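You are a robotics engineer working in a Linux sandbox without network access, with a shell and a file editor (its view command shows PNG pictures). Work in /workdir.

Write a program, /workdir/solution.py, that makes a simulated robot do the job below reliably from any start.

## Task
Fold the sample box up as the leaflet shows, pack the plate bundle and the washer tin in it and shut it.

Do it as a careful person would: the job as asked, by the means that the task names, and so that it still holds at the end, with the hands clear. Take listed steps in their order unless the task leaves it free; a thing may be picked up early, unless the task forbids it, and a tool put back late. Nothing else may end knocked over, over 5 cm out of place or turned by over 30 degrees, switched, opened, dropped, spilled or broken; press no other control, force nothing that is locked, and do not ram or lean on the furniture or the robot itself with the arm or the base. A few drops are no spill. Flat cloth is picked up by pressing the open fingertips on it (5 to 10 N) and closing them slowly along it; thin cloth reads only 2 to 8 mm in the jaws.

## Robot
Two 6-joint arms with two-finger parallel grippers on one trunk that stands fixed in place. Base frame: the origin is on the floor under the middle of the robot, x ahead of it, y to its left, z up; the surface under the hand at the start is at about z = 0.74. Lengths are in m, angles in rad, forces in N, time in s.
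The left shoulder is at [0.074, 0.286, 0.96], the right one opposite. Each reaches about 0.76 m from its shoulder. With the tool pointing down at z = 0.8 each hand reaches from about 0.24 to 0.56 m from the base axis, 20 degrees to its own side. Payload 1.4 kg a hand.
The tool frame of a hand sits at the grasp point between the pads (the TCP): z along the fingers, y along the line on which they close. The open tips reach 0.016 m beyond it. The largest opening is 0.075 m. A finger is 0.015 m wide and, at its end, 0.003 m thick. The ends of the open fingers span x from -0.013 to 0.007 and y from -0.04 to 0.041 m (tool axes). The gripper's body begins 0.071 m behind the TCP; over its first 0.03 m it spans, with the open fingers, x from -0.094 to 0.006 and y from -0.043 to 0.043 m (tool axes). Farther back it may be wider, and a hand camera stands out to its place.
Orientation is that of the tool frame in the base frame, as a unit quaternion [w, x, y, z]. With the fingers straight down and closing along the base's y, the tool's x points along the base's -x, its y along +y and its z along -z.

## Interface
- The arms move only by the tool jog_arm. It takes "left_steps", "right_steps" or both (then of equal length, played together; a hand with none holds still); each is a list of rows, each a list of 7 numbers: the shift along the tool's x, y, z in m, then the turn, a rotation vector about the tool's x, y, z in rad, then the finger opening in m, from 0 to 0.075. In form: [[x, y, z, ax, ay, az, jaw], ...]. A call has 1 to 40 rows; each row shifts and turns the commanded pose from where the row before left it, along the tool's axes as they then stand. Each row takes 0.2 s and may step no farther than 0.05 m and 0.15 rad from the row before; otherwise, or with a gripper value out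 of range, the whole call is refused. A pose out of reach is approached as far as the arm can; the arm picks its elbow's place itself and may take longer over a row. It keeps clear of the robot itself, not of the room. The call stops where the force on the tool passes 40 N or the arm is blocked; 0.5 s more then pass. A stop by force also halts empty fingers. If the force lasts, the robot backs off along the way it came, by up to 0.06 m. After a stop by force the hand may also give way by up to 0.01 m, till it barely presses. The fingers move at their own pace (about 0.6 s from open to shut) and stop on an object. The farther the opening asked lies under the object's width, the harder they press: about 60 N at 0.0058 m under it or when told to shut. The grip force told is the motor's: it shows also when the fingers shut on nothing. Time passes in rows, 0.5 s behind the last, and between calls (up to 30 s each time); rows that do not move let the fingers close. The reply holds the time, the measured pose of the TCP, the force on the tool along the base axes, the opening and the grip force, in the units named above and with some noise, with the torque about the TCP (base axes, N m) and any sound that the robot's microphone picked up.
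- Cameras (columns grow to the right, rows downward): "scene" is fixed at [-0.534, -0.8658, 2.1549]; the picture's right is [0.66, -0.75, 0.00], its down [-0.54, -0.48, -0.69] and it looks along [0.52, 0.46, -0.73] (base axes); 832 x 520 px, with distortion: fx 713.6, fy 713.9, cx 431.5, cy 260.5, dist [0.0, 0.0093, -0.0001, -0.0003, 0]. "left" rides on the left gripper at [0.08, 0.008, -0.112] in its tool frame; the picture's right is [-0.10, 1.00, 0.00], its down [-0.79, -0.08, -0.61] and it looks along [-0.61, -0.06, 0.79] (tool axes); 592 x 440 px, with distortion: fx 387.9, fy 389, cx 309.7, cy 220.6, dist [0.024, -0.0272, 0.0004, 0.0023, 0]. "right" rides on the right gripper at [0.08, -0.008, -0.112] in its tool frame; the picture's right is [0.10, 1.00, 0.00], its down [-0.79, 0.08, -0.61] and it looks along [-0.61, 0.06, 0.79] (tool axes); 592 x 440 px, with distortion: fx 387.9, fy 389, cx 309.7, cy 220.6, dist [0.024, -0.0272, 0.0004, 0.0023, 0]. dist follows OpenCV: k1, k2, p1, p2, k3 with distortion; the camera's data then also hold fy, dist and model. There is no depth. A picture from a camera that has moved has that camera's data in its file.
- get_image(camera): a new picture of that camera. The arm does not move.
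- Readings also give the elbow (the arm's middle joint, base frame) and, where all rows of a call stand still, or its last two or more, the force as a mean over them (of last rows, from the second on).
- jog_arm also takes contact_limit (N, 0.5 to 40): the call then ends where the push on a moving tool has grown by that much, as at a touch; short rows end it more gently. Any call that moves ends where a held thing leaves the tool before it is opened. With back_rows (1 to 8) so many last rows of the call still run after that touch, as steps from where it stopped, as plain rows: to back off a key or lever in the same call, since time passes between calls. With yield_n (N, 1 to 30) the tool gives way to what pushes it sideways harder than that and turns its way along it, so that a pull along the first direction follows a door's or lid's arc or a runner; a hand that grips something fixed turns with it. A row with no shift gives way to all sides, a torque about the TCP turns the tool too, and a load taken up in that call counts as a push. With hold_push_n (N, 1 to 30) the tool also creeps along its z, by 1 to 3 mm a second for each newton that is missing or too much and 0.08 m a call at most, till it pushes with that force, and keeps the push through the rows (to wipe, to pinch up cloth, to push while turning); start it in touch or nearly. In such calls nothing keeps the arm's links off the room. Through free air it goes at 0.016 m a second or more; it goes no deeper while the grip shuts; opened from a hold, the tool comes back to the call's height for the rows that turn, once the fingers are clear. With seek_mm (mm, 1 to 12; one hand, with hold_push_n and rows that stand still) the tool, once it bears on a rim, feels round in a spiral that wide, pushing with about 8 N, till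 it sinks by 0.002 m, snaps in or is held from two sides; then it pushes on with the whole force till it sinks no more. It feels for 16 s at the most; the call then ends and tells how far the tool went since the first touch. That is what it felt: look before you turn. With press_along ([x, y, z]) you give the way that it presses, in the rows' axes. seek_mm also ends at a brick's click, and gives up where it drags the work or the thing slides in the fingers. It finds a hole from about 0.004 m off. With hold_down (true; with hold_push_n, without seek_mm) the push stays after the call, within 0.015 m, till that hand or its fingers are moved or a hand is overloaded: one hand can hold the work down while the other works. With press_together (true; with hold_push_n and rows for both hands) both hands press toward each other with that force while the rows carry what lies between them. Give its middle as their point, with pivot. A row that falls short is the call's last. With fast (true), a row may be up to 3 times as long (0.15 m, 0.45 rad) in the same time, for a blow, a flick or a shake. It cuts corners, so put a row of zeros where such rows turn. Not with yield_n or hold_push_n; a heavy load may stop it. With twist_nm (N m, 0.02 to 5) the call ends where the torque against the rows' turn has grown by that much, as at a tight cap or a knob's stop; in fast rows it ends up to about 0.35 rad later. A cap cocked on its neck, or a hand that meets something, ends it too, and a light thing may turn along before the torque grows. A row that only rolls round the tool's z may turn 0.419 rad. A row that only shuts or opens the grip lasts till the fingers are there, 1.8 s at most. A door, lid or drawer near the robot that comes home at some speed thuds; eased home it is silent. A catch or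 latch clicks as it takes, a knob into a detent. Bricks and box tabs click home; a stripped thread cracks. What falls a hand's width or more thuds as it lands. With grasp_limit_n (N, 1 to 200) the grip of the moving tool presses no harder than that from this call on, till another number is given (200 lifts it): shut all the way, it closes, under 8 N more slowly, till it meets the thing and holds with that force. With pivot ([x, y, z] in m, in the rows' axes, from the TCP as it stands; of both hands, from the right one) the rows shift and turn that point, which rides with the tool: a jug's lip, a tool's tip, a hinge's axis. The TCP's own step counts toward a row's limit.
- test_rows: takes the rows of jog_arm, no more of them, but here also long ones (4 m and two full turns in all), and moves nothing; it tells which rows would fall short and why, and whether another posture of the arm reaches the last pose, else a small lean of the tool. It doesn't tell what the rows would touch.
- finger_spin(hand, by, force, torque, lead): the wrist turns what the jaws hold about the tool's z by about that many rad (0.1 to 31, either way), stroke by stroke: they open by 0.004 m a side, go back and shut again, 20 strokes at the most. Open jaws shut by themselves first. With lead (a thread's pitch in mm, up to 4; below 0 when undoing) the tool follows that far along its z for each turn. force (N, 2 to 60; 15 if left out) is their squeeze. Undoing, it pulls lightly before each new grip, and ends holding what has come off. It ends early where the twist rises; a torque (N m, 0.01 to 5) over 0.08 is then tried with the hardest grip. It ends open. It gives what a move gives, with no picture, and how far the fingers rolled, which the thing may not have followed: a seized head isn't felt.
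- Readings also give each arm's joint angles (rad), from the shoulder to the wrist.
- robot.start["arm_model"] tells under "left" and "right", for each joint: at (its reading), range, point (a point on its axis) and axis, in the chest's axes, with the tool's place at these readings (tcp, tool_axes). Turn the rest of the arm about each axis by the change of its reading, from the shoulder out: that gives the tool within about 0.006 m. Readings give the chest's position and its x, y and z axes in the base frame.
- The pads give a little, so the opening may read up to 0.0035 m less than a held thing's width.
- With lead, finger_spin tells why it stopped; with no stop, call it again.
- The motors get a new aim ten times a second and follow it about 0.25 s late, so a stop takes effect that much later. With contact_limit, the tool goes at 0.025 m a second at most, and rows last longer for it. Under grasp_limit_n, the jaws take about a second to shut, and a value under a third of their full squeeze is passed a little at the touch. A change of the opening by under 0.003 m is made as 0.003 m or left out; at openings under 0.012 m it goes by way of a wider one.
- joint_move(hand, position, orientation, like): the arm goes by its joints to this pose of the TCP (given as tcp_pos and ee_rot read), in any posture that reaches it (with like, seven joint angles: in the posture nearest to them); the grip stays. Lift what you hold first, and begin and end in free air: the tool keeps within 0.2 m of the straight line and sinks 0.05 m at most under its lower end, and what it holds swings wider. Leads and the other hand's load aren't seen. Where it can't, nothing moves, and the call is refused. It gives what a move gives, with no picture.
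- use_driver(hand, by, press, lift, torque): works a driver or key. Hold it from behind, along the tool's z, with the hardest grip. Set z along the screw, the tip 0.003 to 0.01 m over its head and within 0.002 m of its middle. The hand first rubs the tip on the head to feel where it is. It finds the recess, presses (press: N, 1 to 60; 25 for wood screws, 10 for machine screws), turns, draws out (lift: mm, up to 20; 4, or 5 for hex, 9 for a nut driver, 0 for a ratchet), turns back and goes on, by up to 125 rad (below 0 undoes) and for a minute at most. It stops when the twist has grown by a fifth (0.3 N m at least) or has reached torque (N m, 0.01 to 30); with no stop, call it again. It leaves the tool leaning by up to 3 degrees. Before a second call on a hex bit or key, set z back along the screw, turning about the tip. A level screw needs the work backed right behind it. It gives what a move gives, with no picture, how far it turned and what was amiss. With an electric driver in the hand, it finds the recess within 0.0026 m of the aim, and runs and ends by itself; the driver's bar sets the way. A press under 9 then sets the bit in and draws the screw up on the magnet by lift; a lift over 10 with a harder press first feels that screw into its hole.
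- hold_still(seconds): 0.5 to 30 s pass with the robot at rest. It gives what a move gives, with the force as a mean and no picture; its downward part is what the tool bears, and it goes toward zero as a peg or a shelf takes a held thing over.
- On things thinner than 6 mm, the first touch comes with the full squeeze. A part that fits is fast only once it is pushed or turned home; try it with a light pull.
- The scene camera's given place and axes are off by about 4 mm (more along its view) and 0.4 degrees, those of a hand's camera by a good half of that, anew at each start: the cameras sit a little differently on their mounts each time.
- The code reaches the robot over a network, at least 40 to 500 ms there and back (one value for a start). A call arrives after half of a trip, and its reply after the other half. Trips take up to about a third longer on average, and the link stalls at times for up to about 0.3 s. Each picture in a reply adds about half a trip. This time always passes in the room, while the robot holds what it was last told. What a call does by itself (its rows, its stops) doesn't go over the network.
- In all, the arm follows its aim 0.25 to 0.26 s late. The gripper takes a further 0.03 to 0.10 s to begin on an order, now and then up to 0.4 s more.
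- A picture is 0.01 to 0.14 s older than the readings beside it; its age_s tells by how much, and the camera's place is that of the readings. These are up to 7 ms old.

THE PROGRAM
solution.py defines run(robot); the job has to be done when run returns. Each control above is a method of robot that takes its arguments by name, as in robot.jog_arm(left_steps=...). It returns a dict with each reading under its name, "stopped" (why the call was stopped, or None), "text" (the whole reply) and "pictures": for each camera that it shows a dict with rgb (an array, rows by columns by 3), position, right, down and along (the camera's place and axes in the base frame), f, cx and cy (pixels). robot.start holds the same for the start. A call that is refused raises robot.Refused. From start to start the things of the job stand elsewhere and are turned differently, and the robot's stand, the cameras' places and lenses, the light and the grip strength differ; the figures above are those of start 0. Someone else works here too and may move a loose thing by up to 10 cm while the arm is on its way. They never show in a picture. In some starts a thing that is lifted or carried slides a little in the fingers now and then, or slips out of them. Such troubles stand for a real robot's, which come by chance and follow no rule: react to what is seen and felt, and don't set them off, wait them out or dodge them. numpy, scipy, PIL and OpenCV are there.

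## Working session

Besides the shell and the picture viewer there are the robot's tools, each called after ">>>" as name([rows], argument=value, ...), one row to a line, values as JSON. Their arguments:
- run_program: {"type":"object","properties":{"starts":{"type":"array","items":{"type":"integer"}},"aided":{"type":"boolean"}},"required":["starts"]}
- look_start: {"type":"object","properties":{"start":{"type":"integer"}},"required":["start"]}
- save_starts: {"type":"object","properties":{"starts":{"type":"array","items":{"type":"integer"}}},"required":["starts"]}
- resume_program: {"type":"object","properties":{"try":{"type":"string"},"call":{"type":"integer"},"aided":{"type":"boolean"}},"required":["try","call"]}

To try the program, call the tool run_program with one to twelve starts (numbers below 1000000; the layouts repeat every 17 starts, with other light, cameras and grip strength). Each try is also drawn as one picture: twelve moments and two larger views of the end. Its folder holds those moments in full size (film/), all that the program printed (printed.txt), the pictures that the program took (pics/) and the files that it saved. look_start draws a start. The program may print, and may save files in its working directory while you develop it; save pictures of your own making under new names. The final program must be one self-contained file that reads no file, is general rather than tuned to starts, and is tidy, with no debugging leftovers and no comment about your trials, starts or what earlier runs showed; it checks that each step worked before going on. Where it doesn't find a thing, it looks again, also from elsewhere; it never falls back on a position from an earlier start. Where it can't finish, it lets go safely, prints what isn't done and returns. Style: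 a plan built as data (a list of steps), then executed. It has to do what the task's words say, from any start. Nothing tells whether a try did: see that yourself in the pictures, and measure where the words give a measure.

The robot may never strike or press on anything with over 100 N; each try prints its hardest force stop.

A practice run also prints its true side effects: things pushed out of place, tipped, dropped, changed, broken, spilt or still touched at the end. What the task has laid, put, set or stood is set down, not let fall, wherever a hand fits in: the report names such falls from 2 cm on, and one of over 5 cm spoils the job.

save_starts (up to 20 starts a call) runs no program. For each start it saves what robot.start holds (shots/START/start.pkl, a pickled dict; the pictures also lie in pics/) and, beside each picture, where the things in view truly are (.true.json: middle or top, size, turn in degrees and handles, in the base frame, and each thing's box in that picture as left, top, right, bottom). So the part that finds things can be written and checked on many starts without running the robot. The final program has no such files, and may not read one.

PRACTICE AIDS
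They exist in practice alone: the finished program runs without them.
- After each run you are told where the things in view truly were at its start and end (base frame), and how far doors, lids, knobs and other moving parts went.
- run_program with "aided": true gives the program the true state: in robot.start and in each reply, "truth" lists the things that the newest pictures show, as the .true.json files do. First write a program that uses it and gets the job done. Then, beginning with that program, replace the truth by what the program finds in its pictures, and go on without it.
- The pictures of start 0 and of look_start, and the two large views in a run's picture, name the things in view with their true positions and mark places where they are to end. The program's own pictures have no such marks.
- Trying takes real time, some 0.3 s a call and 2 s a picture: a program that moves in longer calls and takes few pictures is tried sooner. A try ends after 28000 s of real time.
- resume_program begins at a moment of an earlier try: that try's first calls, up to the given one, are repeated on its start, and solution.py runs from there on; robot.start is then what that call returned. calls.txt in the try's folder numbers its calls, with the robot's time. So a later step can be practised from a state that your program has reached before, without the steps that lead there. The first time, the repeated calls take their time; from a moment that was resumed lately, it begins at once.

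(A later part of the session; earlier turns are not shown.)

View /workdir/v/m.png

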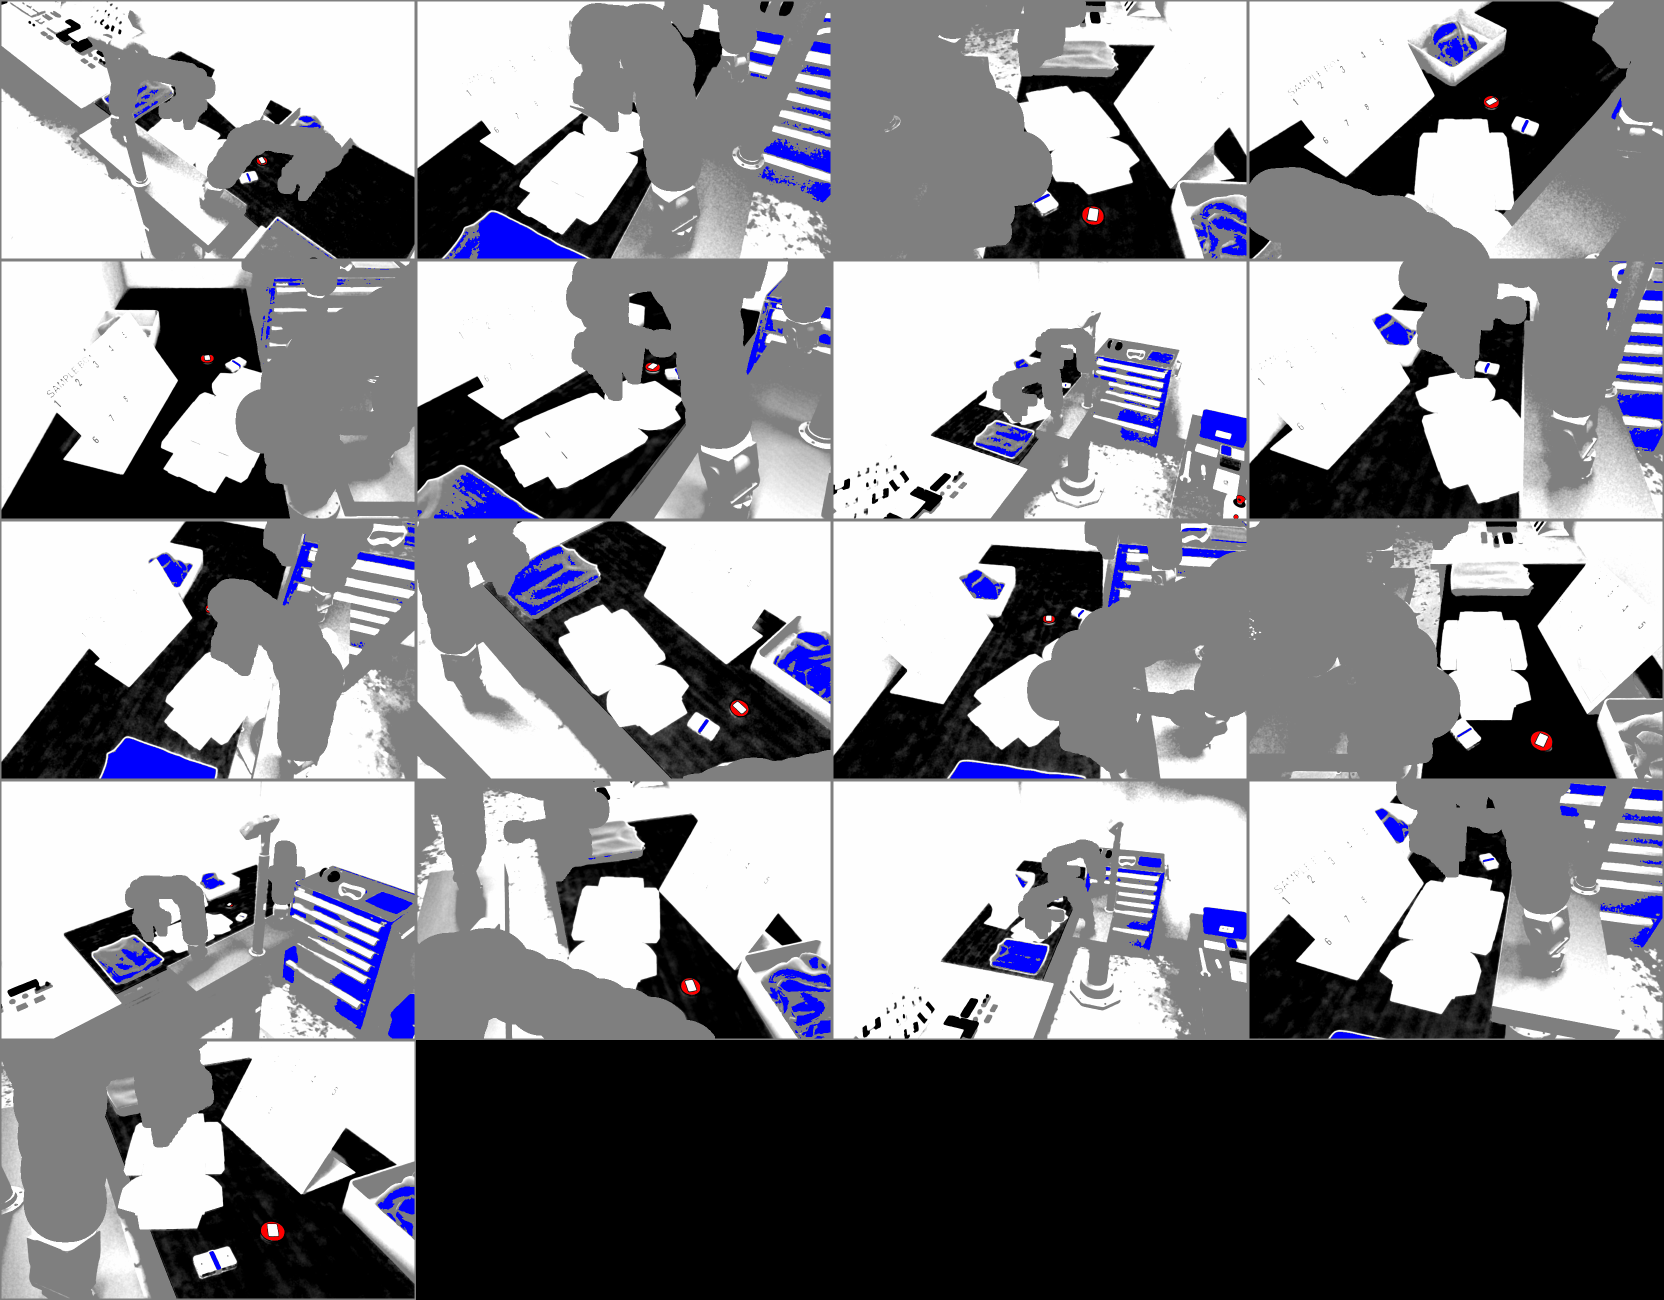

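```bash
cd /workdir; ls; wc -l src/*.py dev/*.py | tail -80; cat src/01_kin.py src/02_body.py
```

```text
dev
geo.py
kin_probe.py
pics
runs
shots
show.py
solution.py
src
start0
v
   147 src/01_kin.py
    52 src/02_body.py
   107 src/03_card.py
   110 src/04_belief.py
   273 src/05_sight.py
    59 dev/base.py
    88 dev/blank.py
    52 dev/body.py
   108 dev/calib.py
    10 dev/camlib.py
    58 dev/card.py
     9 dev/e27.py
    18 dev/e28.py
    13 dev/e29.py
     8 dev/e30.py
    16 dev/e31.py
    35 dev/e32.py
    10 dev/e33.py
    13 dev/e34.py
    29 dev/e35.py
    12 dev/e36.py
    16 dev/fitk.py
    81 dev/flat.py
   200 dev/fold.py
   130 dev/kin.py
    10 dev/lg.py
    13 dev/mont.py
    12 dev/off.py
    23 dev/off1.py
    12 dev/off2.py
    92 dev/ops.py
    17 dev/ov.py
    20 dev/pack.py
   137 dev/plan.py
   160 dev/rig.py
    31 dev/tips.py
   112 dev/xp.py
  2293 total
import re
from collections import namedtuple

import cv2
import numpy as np
from scipy.ndimage import distance_transform_edt, map_coordinates
from scipy.spatial.transform import Rotation

X, Y, Z = np.eye(3)
NONE = np.zeros(3)
TABLE = 0.74


class Failure(Exception):
    """A step did not work."""


# ---------------------------------------------------------------- poses

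def unit(v):
    v = np.asarray(v, float)
    return v / (np.linalg.norm(v, axis=-1, keepdims=True) + 1e-12)


def rot(v):
    """Rotation matrices of rotation vectors."""
    v = np.asarray(v, float)
    a = np.linalg.norm(v, axis=-1)[..., None, None] + 1e-12
    K = np.zeros(v.shape[:-1] + (3, 3))
    K[..., 2, 1], K[..., 0, 2], K[..., 1, 0] = v[..., 0], v[..., 1], v[..., 2]
    K = (K - np.swapaxes(K, -1, -2)) / a
    return np.eye(3) + np.sin(a) * K + (1 - np.cos(a)) * K @ K


def rotvec(R):
    return Rotation.from_matrix(R).as_rotvec()


def pose(R=np.eye(3), p=np.zeros(3)):
    R, p = np.asarray(R, float), np.asarray(p, float)
    T = np.zeros(np.broadcast_shapes(R.shape[:-2], p.shape[:-1]) + (4, 4))
    T[..., :3, :3], T[..., :3, 3], T[..., 3, 3] = R, p, 1
    return T


def inv(T):
    R = np.swapaxes(T[..., :3, :3], -1, -2)
    return pose(R, -(R @ T[..., :3, 3:])[..., 0])


def apply(T, P):
    """Points P (n x 3, or one) carried by the pose or poses T."""
    P = np.asarray(P, float)
    out = np.atleast_2d(P) @ np.swapaxes(T[..., :3, :3], -1, -2) + T[..., None, :3, 3]
    return out[..., 0, :] if P.ndim == 1 else out


def twist(v, centre):
    """A shift v[:3] with a turn v[3:] about a centre."""
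    R = rot(v[..., 3:])
    return pose(R, centre - R @ centre + v[..., :3])


def small(v):
    return pose(rot(v[..., 3:]), v[..., :3])


def as_vector(T):
    return np.concatenate([T[..., :3, 3], rotvec(T[..., :3, :3])], -1)


def on_table(place):
    """The poses of things that lie at (x, y, yaw)."""
    place = np.asarray(place, float)
    return pose(rot(place[..., 2:3] * Z), place[..., :1] * X + place[..., 1:2] * Y + TABLE * Z)


def grid(*axes):
    return np.stack(np.meshgrid(*axes, indexing='ij'), -1).reshape(-1, len(axes))


def frame(z, x_hint):
    z = unit(z)
    x = unit(x_hint - z * (x_hint * z).sum(-1, keepdims=True))
    return np.stack([x, np.cross(z, x), z], -1)


# ---------------------------------------------------------------- the arms' kinematics

SIDE = {'left': 1.0, 'right': -1.0}
OTHER = {'left': 'right', 'right': 'left'}
LIMITS = np.array([[-2.58, 2.58], [-1.536, 2.059], [0.035, 3.054], [-1.536, 1.536], [-1.536, 1.536], [-2.059, 2.059]])
STIFFNESS = np.array([80., 80., 80., 10., 10., 10.])
FLEX = np.array([0.0008, 0.0008, 0.0008, 0.011, 0.011, 0.011])
DEAD_BAND = np.array([0.002, 0.007, 0.005, 0.005, 0.004, 0.003])
AXES = np.array([Z, Y, Y, Y, Z, X])
LINKS = np.array([[0.02, 0, 0], [0, 0, 0.264], [0.245, 0, 0.06], [0.074, 0, 0], [0, 0, 0]])
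FLANGE = pose([[0, 0, 1], [0, 1, 0], [-1, 0, 0]], [0.1663, 0, -0.044])
TIP = 0.016
END = np.array([0.0025, 0, TIP])


def shoulder(hand):
    return np.array([0.06, 0.3 * SIDE[hand], 0.96])


def chain(hand, q):
    """The frames of the six joints and of the tool."""
    q = np.asarray(q) - [0, 0, np.pi / 2, 0, 0, 0]
    frames = [pose(rot(q[..., :1] * Z), shoulder(hand))]
    for j in range(1, 6):
        frames.append(frames[-1] @ pose(rot(q[..., j:j + 1] * AXES[j]), LINKS[j - 1]))
    return frames + [frames[-1] @ FLANGE]


def fk(hand, q):
    return chain(hand, q)[-1]


def ik(hand, T):
    """Joint angles for tool poses, and the margin to the nearest limit (below 0: out of reach)."""
    F = T @ inv(FLANGE)
    W = F[..., :3, 3] - shoulder(hand)
    yaw = np.arctan2(W[..., 1], W[..., 0])
    M = rot(-yaw[..., None] * Z) @ F[..., :3, :3]
    pitch = (np.arctan2(-M[..., 2, 0], M[..., 0, 0]) + 1) % (2 * np.pi) - 1
    r = np.hypot(W[..., 0], W[..., 1]) - 0.02 - 0.074 * np.cos(pitch)
    h = W[..., 2] + 0.074 * np.sin(pitch)
    a, b, d = 0.264, np.hypot(0.245, 0.06), np.hypot(r, h)
    bend = np.arccos(np.clip((d * d - a * a - b * b) / (2 * a * b), -1, 1))
    lift = np.arctan2(r, h) - np.arctan2(b * np.sin(bend), a + b * np.cos(bend))
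    elbow = bend + np.arctan2(0.06, 0.245)
    q = np.stack([yaw, lift, elbow, pitch - lift - elbow + np.pi / 2, np.arcsin(np.clip(M[..., 1, 0], -1, 1)),
                  np.arctan2(-M[..., 1, 2], M[..., 1, 1])], -1)
    return q, np.minimum(np.minimum(q - LIMITS[:, 0], LIMITS[:, 1] - q).min(-1), (a + b - d) * 10)


def torques(frames, point, force):
    """The joint torques with which a point of the hand exerts a force."""
    return np.stack([(np.cross(F[..., :3, :3] @ a, point - F[..., :3, 3]) * force).sum(-1) for F, a in zip(frames, AXES)], -1)


def weight_torques(frames):
    total = 0
    for link, mass, centre in ((1, 1.5, [0, 0, 0.13]), (2, 1.0, [0.12, 0, 0.055]), (3, 0.5, [0.06, 0, 0.05]), (6, 1.0, [-0.04, 0, -0.12])):
        total = total + torques(frames, apply(frames[link], centre), 9.81 * mass * Z) * (np.arange(6) <= link)
    return total


# ---------------------------------------------------------------- the robot's shape, as balls (x, y, z, radius)

def row_of_balls(a, b, r0, r1, n):
    return np.linspace(np.r_[a, r0], np.r_[b, r1], n)


UPPER_ARM = row_of_balls([0, 0, 0.09], [0, 0, 0.264], 0.042, 0.042, 5)
FOREARM = np.vstack([row_of_balls([0, 0, 0.01], [0.05, 0, 0.06], 0.045, 0.04, 3),
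                     row_of_balls([0.09, 0, 0.06], [0.245, 0, 0.06], 0.033, 0.038, 6)])
WRIST = np.array([[0.025, 0, 0.04, 0.035], [0.074, 0, 0.055, 0.036], [0.074, 0, 0.075, 0.036]])
PALM = np.vstack([row_of_balls([-0.044, 0, -0.185], [-0.044, 0, -0.115], 0.034, 0.034, 4),
                  row_of_balls([0.005, 0, -0.124], [0.065, 0, -0.122], 0.009, 0.009, 5), [[0.088, 0, -0.122, 0.018]]]
                 + [row_of_balls([-0.082, y, -0.085], [-0.006, y, -0.085], 0.016, 0.016, 4) for y in (-0.03, 0, 0.03)])
FINGER = np.vstack([row_of_balls([0.003, 0.002, 0.013], [0.0, 0.008, -0.064], 0.003, 0.009, 9),
                    row_of_balls([-0.004, 0.002, 0.013], [-0.036, 0.005, -0.032], 0.003, 0.006, 7),
                    row_of_balls([-0.048, 0.007, -0.046], [-0.086, 0.008, -0.062], 0.007, 0.009, 4), [[-0.025, 0.007, -0.055, 0.01]]])


def placed(T, balls):
    P = apply(T, balls[:, :3])
    return np.concatenate([P, np.broadcast_to(balls[:, 3:], P.shape[:-1] + (1,))], -1)


def hand_balls(jaw):
    finger = FINGER + [0, jaw / 2, 0, 0]
    return np.vstack([finger, finger * [1, -1, 1, 1], PALM])


def arm_balls(hand, q, jaw):
    F = chain(hand, q)
    return np.concatenate([placed(F[6], hand_balls(jaw)), placed(F[3], WRIST), placed(F[2], FOREARM), placed(F[1], UPPER_ARM)], -2)


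def ball_gap(A, B):
    """The least distance between two sets of balls."""
    a, b = A[..., :3], B[..., :3]
    d = (a * a).sum(-1)[..., None] + (b * b).sum(-1)[..., None, :] - 2 * a @ np.swapaxes(b, -1, -2)
    return (np.sqrt(np.maximum(d, 0)) - A[..., 3:] - B[..., None, :, 3]).min((-1, -2))


def block_gaps(balls, T, half):
    """The distance of each ball from a block with this pose and these half sizes."""
    d = np.abs((balls[..., :3] - T[:3, 3]) @ T[:3, :3]) - half
    return np.linalg.norm(np.maximum(d, 0), axis=-1) + np.minimum(d.max(-1), 0) - balls[..., 3]


def trunk_gap(balls):
    shelf = block_gaps(balls, pose(p=[0, 0, 0.865]), [0.16, 0.45, 0.028]).min(-1)
    mast = (np.hypot(balls[..., 0] + 0.02, balls[..., 1]) - np.where(balls[..., 2] < 0.86, 0.13, 0.06) - balls[..., 3]).min(-1)
    return np.minimum(shelf, mast)
```

```bash
cd /workdir; cat src/03_card.py src/04_belief.py
```

```text
# ---------------------------------------------------------------- the box
# Its frame has the origin in the middle of the base, y toward the lid and x toward the robot.

CARD = 0.003
Panel = namedtuple('Panel', 'parent hinge out outline')


def flat_blank():
    """Each panel with a point of its crease, the way from there to its far edge, and its outline (drawn in mm)."""
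    def both(half):
        return half + [(-x, y) for x, y in half[::-1]]

    drawn = {'base': (None, (0, 0), (0, 1), both([(86.5, -81.6), (86.5, 81.6)])),
             'front wall': ('base', (0, -81.6), (0, -1), both([(87.5, -81.6), (87.5, -136.7)])),
             'wall top': ('front wall', (0, -136.7), (0, -1), both([(86, -136.7), (84.6, -143.3)])),
             'inner wall': ('wall top', (0, -143.3), (0, -1), both([(84.6, -143.3), (81.3, -198.2), (65, -198.2),
                                                                    (62.5, -201.5), (33.5, -201.5), (31, -198.2)])),
             'back wall': ('base', (0, 81.6), (0, 1), both([(83.3, 81.6), (83.3, 136.6)])),
             'lid': ('back wall', (0, 136.6), (0, 1), both([(83.3, 136.6), (83.3, 289.6)])),
             'flap': ('lid', (0, 289.6), (0, 1), both([(77.5, 289.6), (66, 336)]))}
    side = [(86.5, -78.2), (141.8, -78.2), (141.8, 78.2), (86.5, 78.2)]
    wing = [(82.2, 143.5), (90, 145), (98, 150.5), (108, 159), (116, 170), (129.5, 194), (129.5, 265), (82.2, 282.5)]
    ear = [(89.5, 78.2), (89.5, 138.3), (131, 138.3), (140.3, 119.5), (140.3, 78.2)]
    for s, which in ((1, 'near'), (-1, 'far')):
        drawn[which + ' side'] = 'base', (86.5 * s, 0), (s, 0), np.multiply(side, (s, 1))
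        drawn[which + ' wing'] = 'lid', (82.2 * s, 213), (s, 0), np.multiply(wing, (s, 1))
        for e, end in ((-1, 'front'), (1, 'back')):
            drawn['%s %s ear' % (which, end)] = which + ' side', (114.9 * s, 78.2 * e), (0, e), np.multiply(ear, (s, e))
    return {name: Panel(parent, np.r_[np.array(hinge) / 1000, CARD / 2], np.r_[out, 0.0], np.array(outline) / 1000)
            for name, (parent, hinge, out, outline) in drawn.items()}


PANELS = flat_blank()
CREASES = list(PANELS)[1:]
FRONT = ('front wall', 'wall top', 'inner wall')


def crease_axis(name):
    return np.cross(PANELS[name].out, Z)


def width(name):
    panel = PANELS[name]
    return 0.057 if name == 'inner wall' else ((panel.outline - panel.hinge[:2]) @ panel.out[:2]).max()


def panel_poses(shape):
    """For each panel, what carries its points from the flat blank to the box folded by {crease: degrees};
    the panel named under 'held' stays on the table."""
    poses = {'base': np.eye(4)}
    for name in CREASES:
        R = rot(np.radians(shape.get(name, 0.0))[..., None] * crease_axis(name))
        poses[name] = poses[PANELS[name].parent] @ pose(R, PANELS[name].hinge - R @ PANELS[name].hinge)
    back = inv(poses[shape.get('held', 'base')])
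    return {name: back @ T for name, T in poses.items()}


def stacked_poses(shape):
    return np.stack(np.broadcast_arrays(*panel_poses(shape).values()), -3)


def panel_blocks(box, shape):
    blocks = []
    for name, T in panel_poses(shape).items():
        low, high = PANELS[name].outline.min(0), PANELS[name].outline.max(0)
        blocks.append((box @ T @ pose(p=np.r_[(low + high) / 2, CARD / 2]), np.r_[(high - low) / 2, CARD / 2]))
    return blocks


def blank_drawing():
    """The flat blank at 0.5 mm a cell, each panel filled with its number."""
    drawing = np.full((1400, 1400), -1, np.int32)
    for number, panel in enumerate(PANELS.values()):
        cv2.fillPoly(drawing, [np.round(panel.outline * 2000 + 700).astype(np.int32)], number)
    return drawing


DRAWING = blank_drawing()


def panel_at(points):
    cells = np.clip(points[..., :2] * 2000 + 700.5, 0, 1399).astype(int)
    return DRAWING[cells[..., 1], cells[..., 0]]


def outline_points(step):
    """Points along all panels' outlines: where, which way is out, whose they are, and whether the edge is a cut one."""
    found = []
    for number, panel in enumerate(PANELS.values()):
        corners, following = panel.outline, np.roll(panel.outline, -1, 0)
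        sense = np.sign((corners[:, 0] * following[:, 1] - corners[:, 1] * following[:, 0]).sum())
        for a, b in zip(corners, following):
            count = int(np.linalg.norm(b - a) / step)
            out = sense * np.cross(np.r_[unit(b - a), 0], Z)
            found += [(np.r_[a + (b - a) * (i + 0.5) / count, CARD / 2], out, number) for i in range(count)]
    points, outs, owners = (np.array(column) for column in zip(*found))
    return points, outs, owners, panel_at(points + 0.001 * outs) < 0


EDGE, EDGE_OUT, EDGE_OWNER, EDGE_CUT = outline_points(0.007)


def box_outline(shape):
    """The outline points of the folded box, in its frame."""
    return (stacked_poses(shape)[EDGE_OWNER] @ np.c_[EDGE, np.ones(len(EDGE))][..., None])[:, :3, 0]


# ---------------------------------------------------------------- what is known about the arms, the cameras and the box

def read_pose(reading, hand):
    w, x, y, z = reading[hand + '_ee_rot']
    return pose(Rotation.from_quat([x, y, z, w]).as_matrix(), reading[hand + '_tcp_pos'])


def camera_pose(picture):
    return pose(frame(picture['along'], np.asarray(picture['right'])), picture['position'])


def slope(function, x):
    values = function(np.vstack([x, x + 1e-6 * np.eye(len(x))]))
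    return values[0], (values[1:] - values[0]).T / 1e-6


class Belief:
    """A Kalman filter over the box's place, each arm's errors (stand, joint zeros, flex under load, camera mount, and
    a rest that holds only near the last look) and the box's creases."""

    ARM = np.r_[[0.002] * 3, [0.005] * 3, [0.035] * 6, FLEX * [0, 1, 1, 0.4, 0.4, 0], [0.002] * 3, [0.004] * 3,
                [0.0011] * 3, [0.0035] * 3]
    AT = {'left': 3, 'right': 33, 'creases': 63}

    def __init__(self, start):
        self.x = np.zeros(63 + len(CREASES))
        self.P = np.diag(np.r_[0.1, 0.1, 0.3, self.ARM, self.ARM, [0.005] * len(CREASES)] ** 2)
        self.looked = {h: ik(h, read_pose(start, h))[0] for h in SIDE}
        self.mount = {h: inv(read_pose(start, h)) @ camera_pose(start['pictures'][h]) for h in SIDE}
        self.sense = 1.0

    @property
    def shape(self):
        return dict(zip(CREASES, np.degrees(self.x[self.AT['creases']:])))

    def box(self, x=None):
        """The box's pose; with the lid to the robot's left, its frame is a mirrored one."""
        return on_table((self.x if x is None else x)[..., :3]) * [self.sense, 1, 1, 1]

    def nearness(self, hand, q):
        return np.exp(-np.linalg.norm((q - self.looked[hand]) * [1, 1, 1, 0.7, 0.7, 0.3], axis=-1) / 0.8)

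    def tool(self, hand, q, x=None):
        """Where the tool truly is when the joints read q."""
        p = (self.x if x is None else x)[..., self.AT[hand]:]
        T = fk(hand, q + p[..., 6:12] - (FLEX + p[..., 12:18]) * weight_torques(chain(hand, q)))
        return twist(p[..., :6], shoulder(hand)) @ T @ small(p[..., 24:30] * self.nearness(hand, q)[..., None])

    def joints(self, hand, T):
        """The readings at which the tool truly has the pose T, and their margin to the limits."""
        aim = T
        for _ in range(3):
            q = ik(hand, aim)[0]
            aim = aim @ inv(self.tool(hand, q)) @ T
        return ik(hand, aim)

    def lens(self, hand, x=None):
        """A hand's camera in its tool's frame."""
        return self.mount[hand] @ small((self.x if x is None else x)[..., self.AT[hand] + 18:self.AT[hand] + 24])

    def camera(self, hand, q, x=None):
        return self.tool(hand, q, x) @ self.lens(hand, x)

    def view(self, hand, q, x=None):
        """The box's pose in a camera's frame."""
        return inv(self.camera(hand, q, x)) @ self.box(x)

    def move_on(self, hand, q):
        """Lets the local rest fade for a look from a new posture."""
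        k, near = slice(self.AT[hand] + 24, self.AT[hand] + 30), min(self.nearness(hand, q), 0.97)
        self.x[k] *= near
        self.P[k] *= near
        self.P[:, k] *= near
        self.P[k, k] += np.diag((1 - near ** 2) * self.ARM[24:] ** 2)
        self.looked[hand] = q

    def loosen(self, shift, turn, bend=0.0):
        """The box may have moved and its creases may have given."""
        self.P += np.diag(np.r_[shift, shift, turn, np.zeros(60), [bend] * len(CREASES)] ** 2)

    def reset(self, indices, values, spread):
        self.x[indices], self.P[indices], self.P[:, indices] = values, 0, 0
        self.P[indices, indices] = np.square(spread)

    def place(self, place, shift=0.015, turn=0.05):
        self.reset([0, 1, 2], place, [shift, shift, turn])

    def assume(self, shape, spread=0.07):
        self.reset([self.AT['creases'] + CREASES.index(name) for name in shape], np.radians(list(shape.values())), spread)

    def difference(self, hand, q, view, creases):
        """The function of the state that tells how far a camera's view and the creases are from these."""
        return lambda x: np.concatenate([as_vector(inv(view) @ self.view(hand, q, x)), x[..., self.AT['creases']:] - creases], -1)

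    def spread(self, hand, q):
        """The covariance of a camera's view of the box and of the creases."""
        J = slope(self.difference(hand, q, self.view(hand, q), 0.0), self.x)[1]
        return J @ self.P @ J.T

    def learn(self, function, information):
        """Takes in that function(state) is zero, with this inverse covariance."""
        x = self.x
        for _ in range(3):
            miss, J = slope(function, x)
            gain = self.P @ J.T @ information @ np.linalg.inv(np.eye(len(miss)) + J @ self.P @ J.T @ information)
            x = self.x - gain @ (miss + J @ (self.x - x))
        self.x, P = x, self.P - gain @ J @ self.P
        self.P = (P + P.T) / 2
```

```bash
cd /workdir; cat src/05_sight.py
```

```text
# ---------------------------------------------------------------- pictures

def project(picture, P):
    """The pixels of points given in the camera's frame."""
    z = np.maximum(P[..., 2], 1e-3)
    x, y = np.clip(P[..., 0] / z, -1.3, 1.3), np.clip(P[..., 1] / z, -1.3, 1.3)
    k1, k2, p1, p2, k3 = picture.get('dist', np.zeros(5))
    r = x * x + y * y
    g = 1 + r * (k1 + r * (k2 + r * k3))
    return np.stack([picture['f'] * (x * g + 2 * p1 * x * y + p2 * (r + 2 * x * x)) + picture['cx'],
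                     picture.get('fy', picture['f']) * (y * g + p1 * (r + 2 * y * y) + 2 * p2 * x * y) + picture['cy']], -1)


def pick(image, pixels):
    """An image's values at the nearest pixels."""
    cells = (pixels + 0.5).astype(int)
    return image[np.clip(cells[..., 1], 0, image.shape[0] - 1), np.clip(cells[..., 0], 0, image.shape[1] - 1)]


def ramp(value, low, high):
    return np.clip((value - low) / (high - low), 0, 1)


def unhidden(picture, balls, lens=None, jaw=0.0):
    """The pixels that neither these balls (in the camera's frame) hide nor the gripper that carries the camera."""
    free = np.ones(picture['rgb'].shape[:2], np.uint8)
    balls = balls[balls[:, 2] > 0.03]
    for ball, pixel in zip(balls, project(picture, balls[:, :3])):
        radius = picture['f'] * (ball[3] + 0.004) * np.linalg.norm(ball[:3]) / ball[2] ** 2
        if np.abs(ball[:2]).max() < 1.3 * ball[2]:
            cv2.circle(free, (int(pixel[0]), int(pixel[1])), int(radius), 0, -1)
    if lens is not None:
        finger = np.vstack([grid([0.008, -0.01], [-0.001, 0.004], [0.017]), grid([0.008], [-0.001, 0.019], [-0.071]),
                            grid([-0.09], [-0.001, 0.017], [-0.062]), [0.008, 0.016, -0.045]]) + Y * jaw / 2
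        for part in (finger, finger * [1, -1, 1], grid([0.008, -0.09], [-0.056, 0.056], [-0.069, -0.09])):
            cv2.fillConvexPoly(free, cv2.convexHull(project(picture, apply(inv(lens), part)).astype(np.int32)), 0)
    free = cv2.erode(free, np.ones((13, 13), np.uint8))
    free[:3] = free[-3:] = free[:, :3] = free[:, -3:] = 0
    return free > 0


def white_of(picture):
    """The colour of the card, as that of a picture's bluest bright pixels."""
    rgb = cv2.blur(picture['rgb'], (5, 5)).reshape(-1, 3)
    return np.median(rgb[rgb.min(1) >= np.percentile(rgb.min(1), 97)], 0)


class Sight:
    """A picture, with what its colours say: card (+1) or wood (-1), blue, red, and how card-like each pixel is."""

    def __init__(self, belief, name, picture, free, white):
        self.belief, self.name, self.picture, self.free = belief, name, picture, free
        self.q = None if name == 'scene' else ik(name, camera_pose(picture) @ inv(belief.mount[name]))[0]
        rgb = cv2.GaussianBlur(picture['rgb'].astype(np.float32), (0, 0), 0.9)
        r, g, b = np.moveaxis(np.log((rgb + 10) / (white + 10)).astype(np.float32), -1, 0)
        red, blue = ramp(r - g, 0.45, 0.7), ramp(b - r, 0.25, 0.5)
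        wood = ramp(r - b, 0.3, 0.45) * (1 - red) * ramp(r, -1.2, -1.0)
        card = ramp(np.abs(r - b), 0.35, 0.2) * ramp(g, -1.15, -0.95)
        self.layers = {'plain': (card - wood) * free, 'red': red * free, 'blue': blue * free}
        self.likeness = 0.5 * g - np.abs(r - b)

    def camera(self):
        return camera_pose(self.picture) if self.q is None else self.belief.camera(self.name, self.q)

    def pixels(self, points):
        return project(self.picture, apply(inv(self.camera()), points))

    def match(self, pattern, places):
        """How well a pattern [(layer, points, weight)] is seen at each of these places (x, y, yaw)."""
        views, scores = (inv(self.camera()) @ on_table(places)).astype(np.float32), np.zeros(len(places))
        for first in range(0, len(places), 2000):
            part = slice(first, first + 2000)
            for layer, points, weight in pattern:
                scores[part] += weight * pick(self.layers[layer], project(self.picture, apply(views[part], points))).sum(1)
        return scores


def best_place(sights, patterns, places):
    scores = sum(sight.match(pattern, places) for sight, pattern in zip(sights, patterns))
    return places[scores.argmax()], scores.max()


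def around(place, reach, step, turn, turn_step):
    shifts = np.arange(-reach, reach + step / 2, step)
    return place + grid(shifts, shifts, np.arange(-turn, turn + turn_step / 2, turn_step))


# ---------------------------------------------------------------- seeing the fingers

FINGER_END = np.array([0.0057, 0.0021, TIP])


def finger_end(picture, near):
    """The pixel at which a finger ends, close to this one; None against a dark or broken background."""
    u, v = np.round(near).astype(int) - [20, 22]
    patch = cv2.resize(picture['rgb'][v:v + 44, u:u + 40, 0].astype(np.float32), None, fx=4, fy=4, interpolation=cv2.INTER_CUBIC)
    dark, light = np.percentile(patch[-24:], 10), np.percentile(patch[:120], 35)
    count, labels, stats, _ = cv2.connectedComponentsWithStats((patch < (dark + light) / 2).astype(np.uint8))
    if light < dark + 45 or count < 2:
        return None
    blob = 1 + stats[1:, cv2.CC_STAT_AREA].argmax()
    top = stats[blob, cv2.CC_STAT_TOP]
    columns = np.nonzero(labels[top:top + 10] == blob)[1]
    if not 8 < top < 150 or not 12 < np.ptp(columns) < 48:
        return None
    return (np.array([columns.mean(), top]) - 1.5) / 4 + [u, v]


def learn_finger_ends(belief, hand, picture, jaw):
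    """Fixes the camera's mount by where it sees the open fingers."""
    for side in (1, -1):
        def predicted(x):
            return project(picture, apply(inv(belief.lens(hand, x)), (FINGER_END + Y * jaw / 2) * [1, side, 1]))
        near, J = slope(predicted, belief.x)
        found = finger_end(picture, near)
        if found is not None and (found - near) @ np.linalg.solve(J @ belief.P @ J.T + np.eye(2), found - near) < 20:
            belief.learn(lambda x: predicted(x) - found, np.eye(2))


# ---------------------------------------------------------------- seeing the box

Edges = namedtuple('Edges', 'pixels normals shown lone')
Fit = namedtuple('Fit', 'view creases information found shown')


def edge_points(view, shape):
    """The outline points on the faces that a camera sees, and the ways out and along there, in its frame."""
    poses = view[..., None, :, :] @ stacked_poses(shape)
    R, p = poses[..., EDGE_OWNER, :3, :3], poses[..., EDGE_OWNER, :3, 3]
    points, out, along = ((R @ v[..., None])[..., 0] for v in (EDGE, EDGE_OUT, np.cross(EDGE_OUT, Z)))
    points, normal = points + p, R[..., 2]
    return points - CARD / 2 * normal * np.sign((normal * points).sum(-1, keepdims=True)), out, along, poses


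def first_hits(poses, rays, skipped):
    """How deep each ray first meets a panel other than the one with its number in skipped."""
    depth = np.full(rays.shape[:-1], np.inf)
    for number in range(len(PANELS)):
        T = inv(poses[..., number, :, :])
        ways, eye = rays @ np.swapaxes(T[..., :3, :3], -1, -2), T[..., None, :3, 3]
        t = (CARD / 2 - eye[..., 2]) / np.where(np.abs(ways[..., 2]) < 1e-9, 1e-9, ways[..., 2])
        hit = (panel_at(eye + t[..., None] * ways) == number) & (t > 0) & (skipped != number)
        depth = np.where(hit, np.minimum(depth, t), depth)
    return depth


def box_edges(sight, view, shape):
    """Where the outline points should show as a step from card to something else: to the brown cut face or,
    if lone, to what lies behind the box."""
    points, out, along, poses = edge_points(view, shape)
    pixels, f, depth = project(sight.picture, points), sight.picture['f'], np.maximum(points[..., 2], 1e-3)
    tangent = project(sight.picture, points + 0.001 * along) - pixels
    normals = unit(np.stack([tangent[..., 1], -tangent[..., 0]], -1))
    opening = ((project(sight.picture, points + 0.001 * out) - pixels) * normals).sum(-1)
    normals *= np.sign(opening)[..., None]
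    rays, aside = points / depth[..., None], np.concatenate([normals, 0 * depth[..., None]], -1) / f
    inner, outer = (first_hits(poses, rays + k * aside, EDGE_OWNER) for k in (-2, 3))
    brown = EDGE_CUT & (-(out * unit(points)).sum(-1) * CARD * f / depth > 1.5)
    clear = pick(sight.free, pixels) & (depth > 0.04) & (np.abs(opening) > 0.25) & (np.minimum(inner, outer) > depth - 0.002)
    return Edges(pixels, normals, clear & (brown | np.isinf(outer)), clear & np.isinf(outer))


def steps_along(sight, edges, used, reach):
    """For the used edge points: how far out the strongest step away from card lies, and how strong it is."""
    s = np.arange(-reach - 1.5, reach + 1.51, 0.5)
    pixels = edges.pixels[used, None] + edges.normals[used, None] * s[:, None]
    profile, free = map_coordinates(sight.likeness, [pixels[..., 1], pixels[..., 0]], order=1, mode='nearest'), pick(sight.free, pixels)
    step, s = (profile[:, :-6] - profile[:, 6:]) * (free[:, :-6] & free[:, 6:]), s[3:-3]
    i, k = np.arange(len(step)), (step * (1 - 0.5 * np.abs(s) / reach)).argmax(1)
    k = np.clip(k, 1, len(s) - 2)
    a, b, c = step[i, k - 1], step[i, k], step[i, k + 1]
    return s[k] + 0.25 * np.clip((a - c) / np.minimum(a - 2 * b + c, -1e-6), -4, 4), b


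def box_pattern(sight, view, shape):
    """Points just inside and just outside the box's outline as a camera sees it, for Sight.match."""
    whole = Sight.__new__(Sight)
    whole.picture, whole.free = sight.picture, np.ones((1, 1), bool)
    lone = np.flatnonzero(box_edges(whole, view, shape).lone)[::2]
    points, out = (v[lone] for v in edge_points(view, shape)[:2])
    mirror = [sight.belief.sense, 1, 1]
    return [('plain', apply(inv(view), points + k * 0.008 * out) * mirror, -k) for k in (-1, 1)]


def fit_box(sight, unsure=()):
    """Fits the camera's view of the box and the creases to the edges in a picture, leaving out the unsure panels."""
    belief = sight.belief
    view, creases, spread = belief.view(sight.name, sight.q), np.radians(list(belief.shape.values())), belief.spread(sight.name, sight.q)
    prior, change = np.linalg.inv(2 * spread), np.zeros(len(spread))
    trusted = ~np.isin(EDGE_OWNER, [number for number, name in enumerate(PANELS) if name in unsure])
    doubt = np.sqrt(spread[0, 0] + spread[1, 1] + 0.04 * spread[5, 5])

    def state(d):
        return view @ small(d[..., :6]), dict(zip(CREASES, np.degrees(creases + d[..., 6:]).T))

    if doubt > 0.008:
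        places = around(belief.x[:3], min(2.5 * doubt, 0.06), 0.005, min(2.5 * np.sqrt(spread[5, 5]), 0.2), 0.025)
        place = best_place([sight], [box_pattern(sight, view, belief.shape)], places)[0]
        change[:6] = as_vector(inv(belief.box()) @ belief.box(place))
    first = np.clip(2 * doubt * sight.picture['f'] / np.linalg.norm(view[:3, 3]), 8, 16)
    for reach in (first, first, 6, 5, 3, 3):
        edges = box_edges(sight, *state(change))
        shown = edges.shown & trusted
        misses, strength = steps_along(sight, edges, shown, reach)
        used, misses = np.flatnonzero(shown)[strength > 0.12], misses[strength > 0.12]
        if len(used) < 12:
            return None
        J = slope(lambda d: (project(sight.picture, edge_points(*state(d))[0][:, used]) * edges.normals[used]).sum(-1), change)[1]
        d = np.zeros(len(change))
        for scale in (reach, reach / 2, reach / 3, max(reach / 5, 1.0)):
            weights = np.where(EDGE_CUT[used], 1, 0.3) / (1 + ((misses - J @ d) / scale) ** 2) ** 2 / max(1, reach / 4) ** 2 / 2
            information = J.T @ (weights[:, None] * J)
            d = np.linalg.solve(information + prior, J.T @ (weights * misses) - prior @ change)
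        change += d
    found = np.zeros(len(EDGE), bool)
    found[used] = np.abs(misses - J @ d) < 2
    return Fit(state(change)[0], creases + change[6:], information, found, shown)


def shape_scores(sight, view, shapes):
    """How well the edges of each of many shapes {crease: array} are seen."""
    edges = box_edges(sight, view, shapes)
    profile = np.stack([pick(sight.likeness, edges.pixels + s * edges.normals) for s in np.arange(-4.5, 4.6, 1.5)])
    return ((ramp((profile[:-2] - profile[2:]).max(0), 0.08, 0.25) - 0.55) * edges.shown).sum(-1)


def likeliest_shape(sights, views, choices):
    """Of the choices {crease: array} for some creases, the one that the pictures bear out best."""
    shape, count = sights[0].belief.shape, len(next(iter(choices.values())))
    scores = np.concatenate([sum(shape_scores(sight, view, {**shape, **{name: a[first:first + 40] for name, a in choices.items()}})
                                 for sight, view in zip(sights, views)) for first in range(0, count, 40)])
    return {name: a[scores.argmax()] for name, a in choices.items()}


# ---------------------------------------------------------------- seeing the things to pack

Item = namedtuple('Item', 'across length weight turns pattern spot closing')


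def ring(radius, z):
    turns = np.linspace(0, 2 * np.pi, 20, endpoint=False)
    return np.c_[radius * np.cos(turns), radius * np.sin(turns), np.full(20, z)]


def plate_pattern():
    band, body = grid([-0.003, 0.003], np.linspace(-0.021, 0.021, 5), [0.014]), grid([-0.037, -0.011, 0.011, 0.037], [-0.021, 0, 0.021], [0.012])
    beside = np.vstack([grid([-0.033, -0.015, 0.015, 0.033], [-0.029, 0.029], [0.009]), grid([-0.046, 0.046], [-0.016, 0.016], [0.009])])
    return [('blue', band, 0.6 / len(band)), ('plain', body, 0.25 / len(body)), ('blue', body, -0.6 / len(body)), ('plain', beside, -0.15 / len(beside))]


ITEMS = {'plate bundle': Item(0.047, 0.08, 3.8, np.arange(0, np.pi, 0.26), plate_pattern(), (0.031, 0.01), X),
         'washer tin': Item(0.054, 0.054, 1.0, [0.0], [('red', ring(0.024, 0.014), 0.05), ('red', ring(0.032, 0.014), -0.05)], (-0.034, 0.01), Y)}


def spot_item(name, sights, near=None):
    """Where one of these pictures shows an item, anywhere or near a place; None if none does."""
    item, best = ITEMS[name], (0.55, None)
    xs, ys = (np.arange(0.12, 0.8, 0.006), np.arange(-0.65, 0.65, 0.006)) if near is None else near[:2, None] + np.arange(-0.13, 0.13, 0.004)
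    for sight in sights:
        layer, middles = item.pattern[0][0], grid(xs, ys)
        seeds = cv2.dilate(sight.layers[layer], np.ones((5, 5)))
        points = np.c_[middles, np.full(len(middles), TABLE + 0.014)] + item.pattern[0][1][2] * [1, 1, 0]
        middles = middles[pick(seeds, sight.pixels(points)) > 0.5]
        if len(middles):
            places = np.vstack([np.c_[middles, np.full(len(middles), turn)] for turn in item.turns])
            place = best_place([sight], [item.pattern], places)[0]
            places = around(place, 0.008, 0.001, 0.2 * (len(item.turns) > 1), 0.025)
            scores = sight.match(item.pattern, places)
            if scores.max() > best[0]:
                best = scores.max(), places[scores > scores.max() - 0.02].mean(0)
    return best[1]
```

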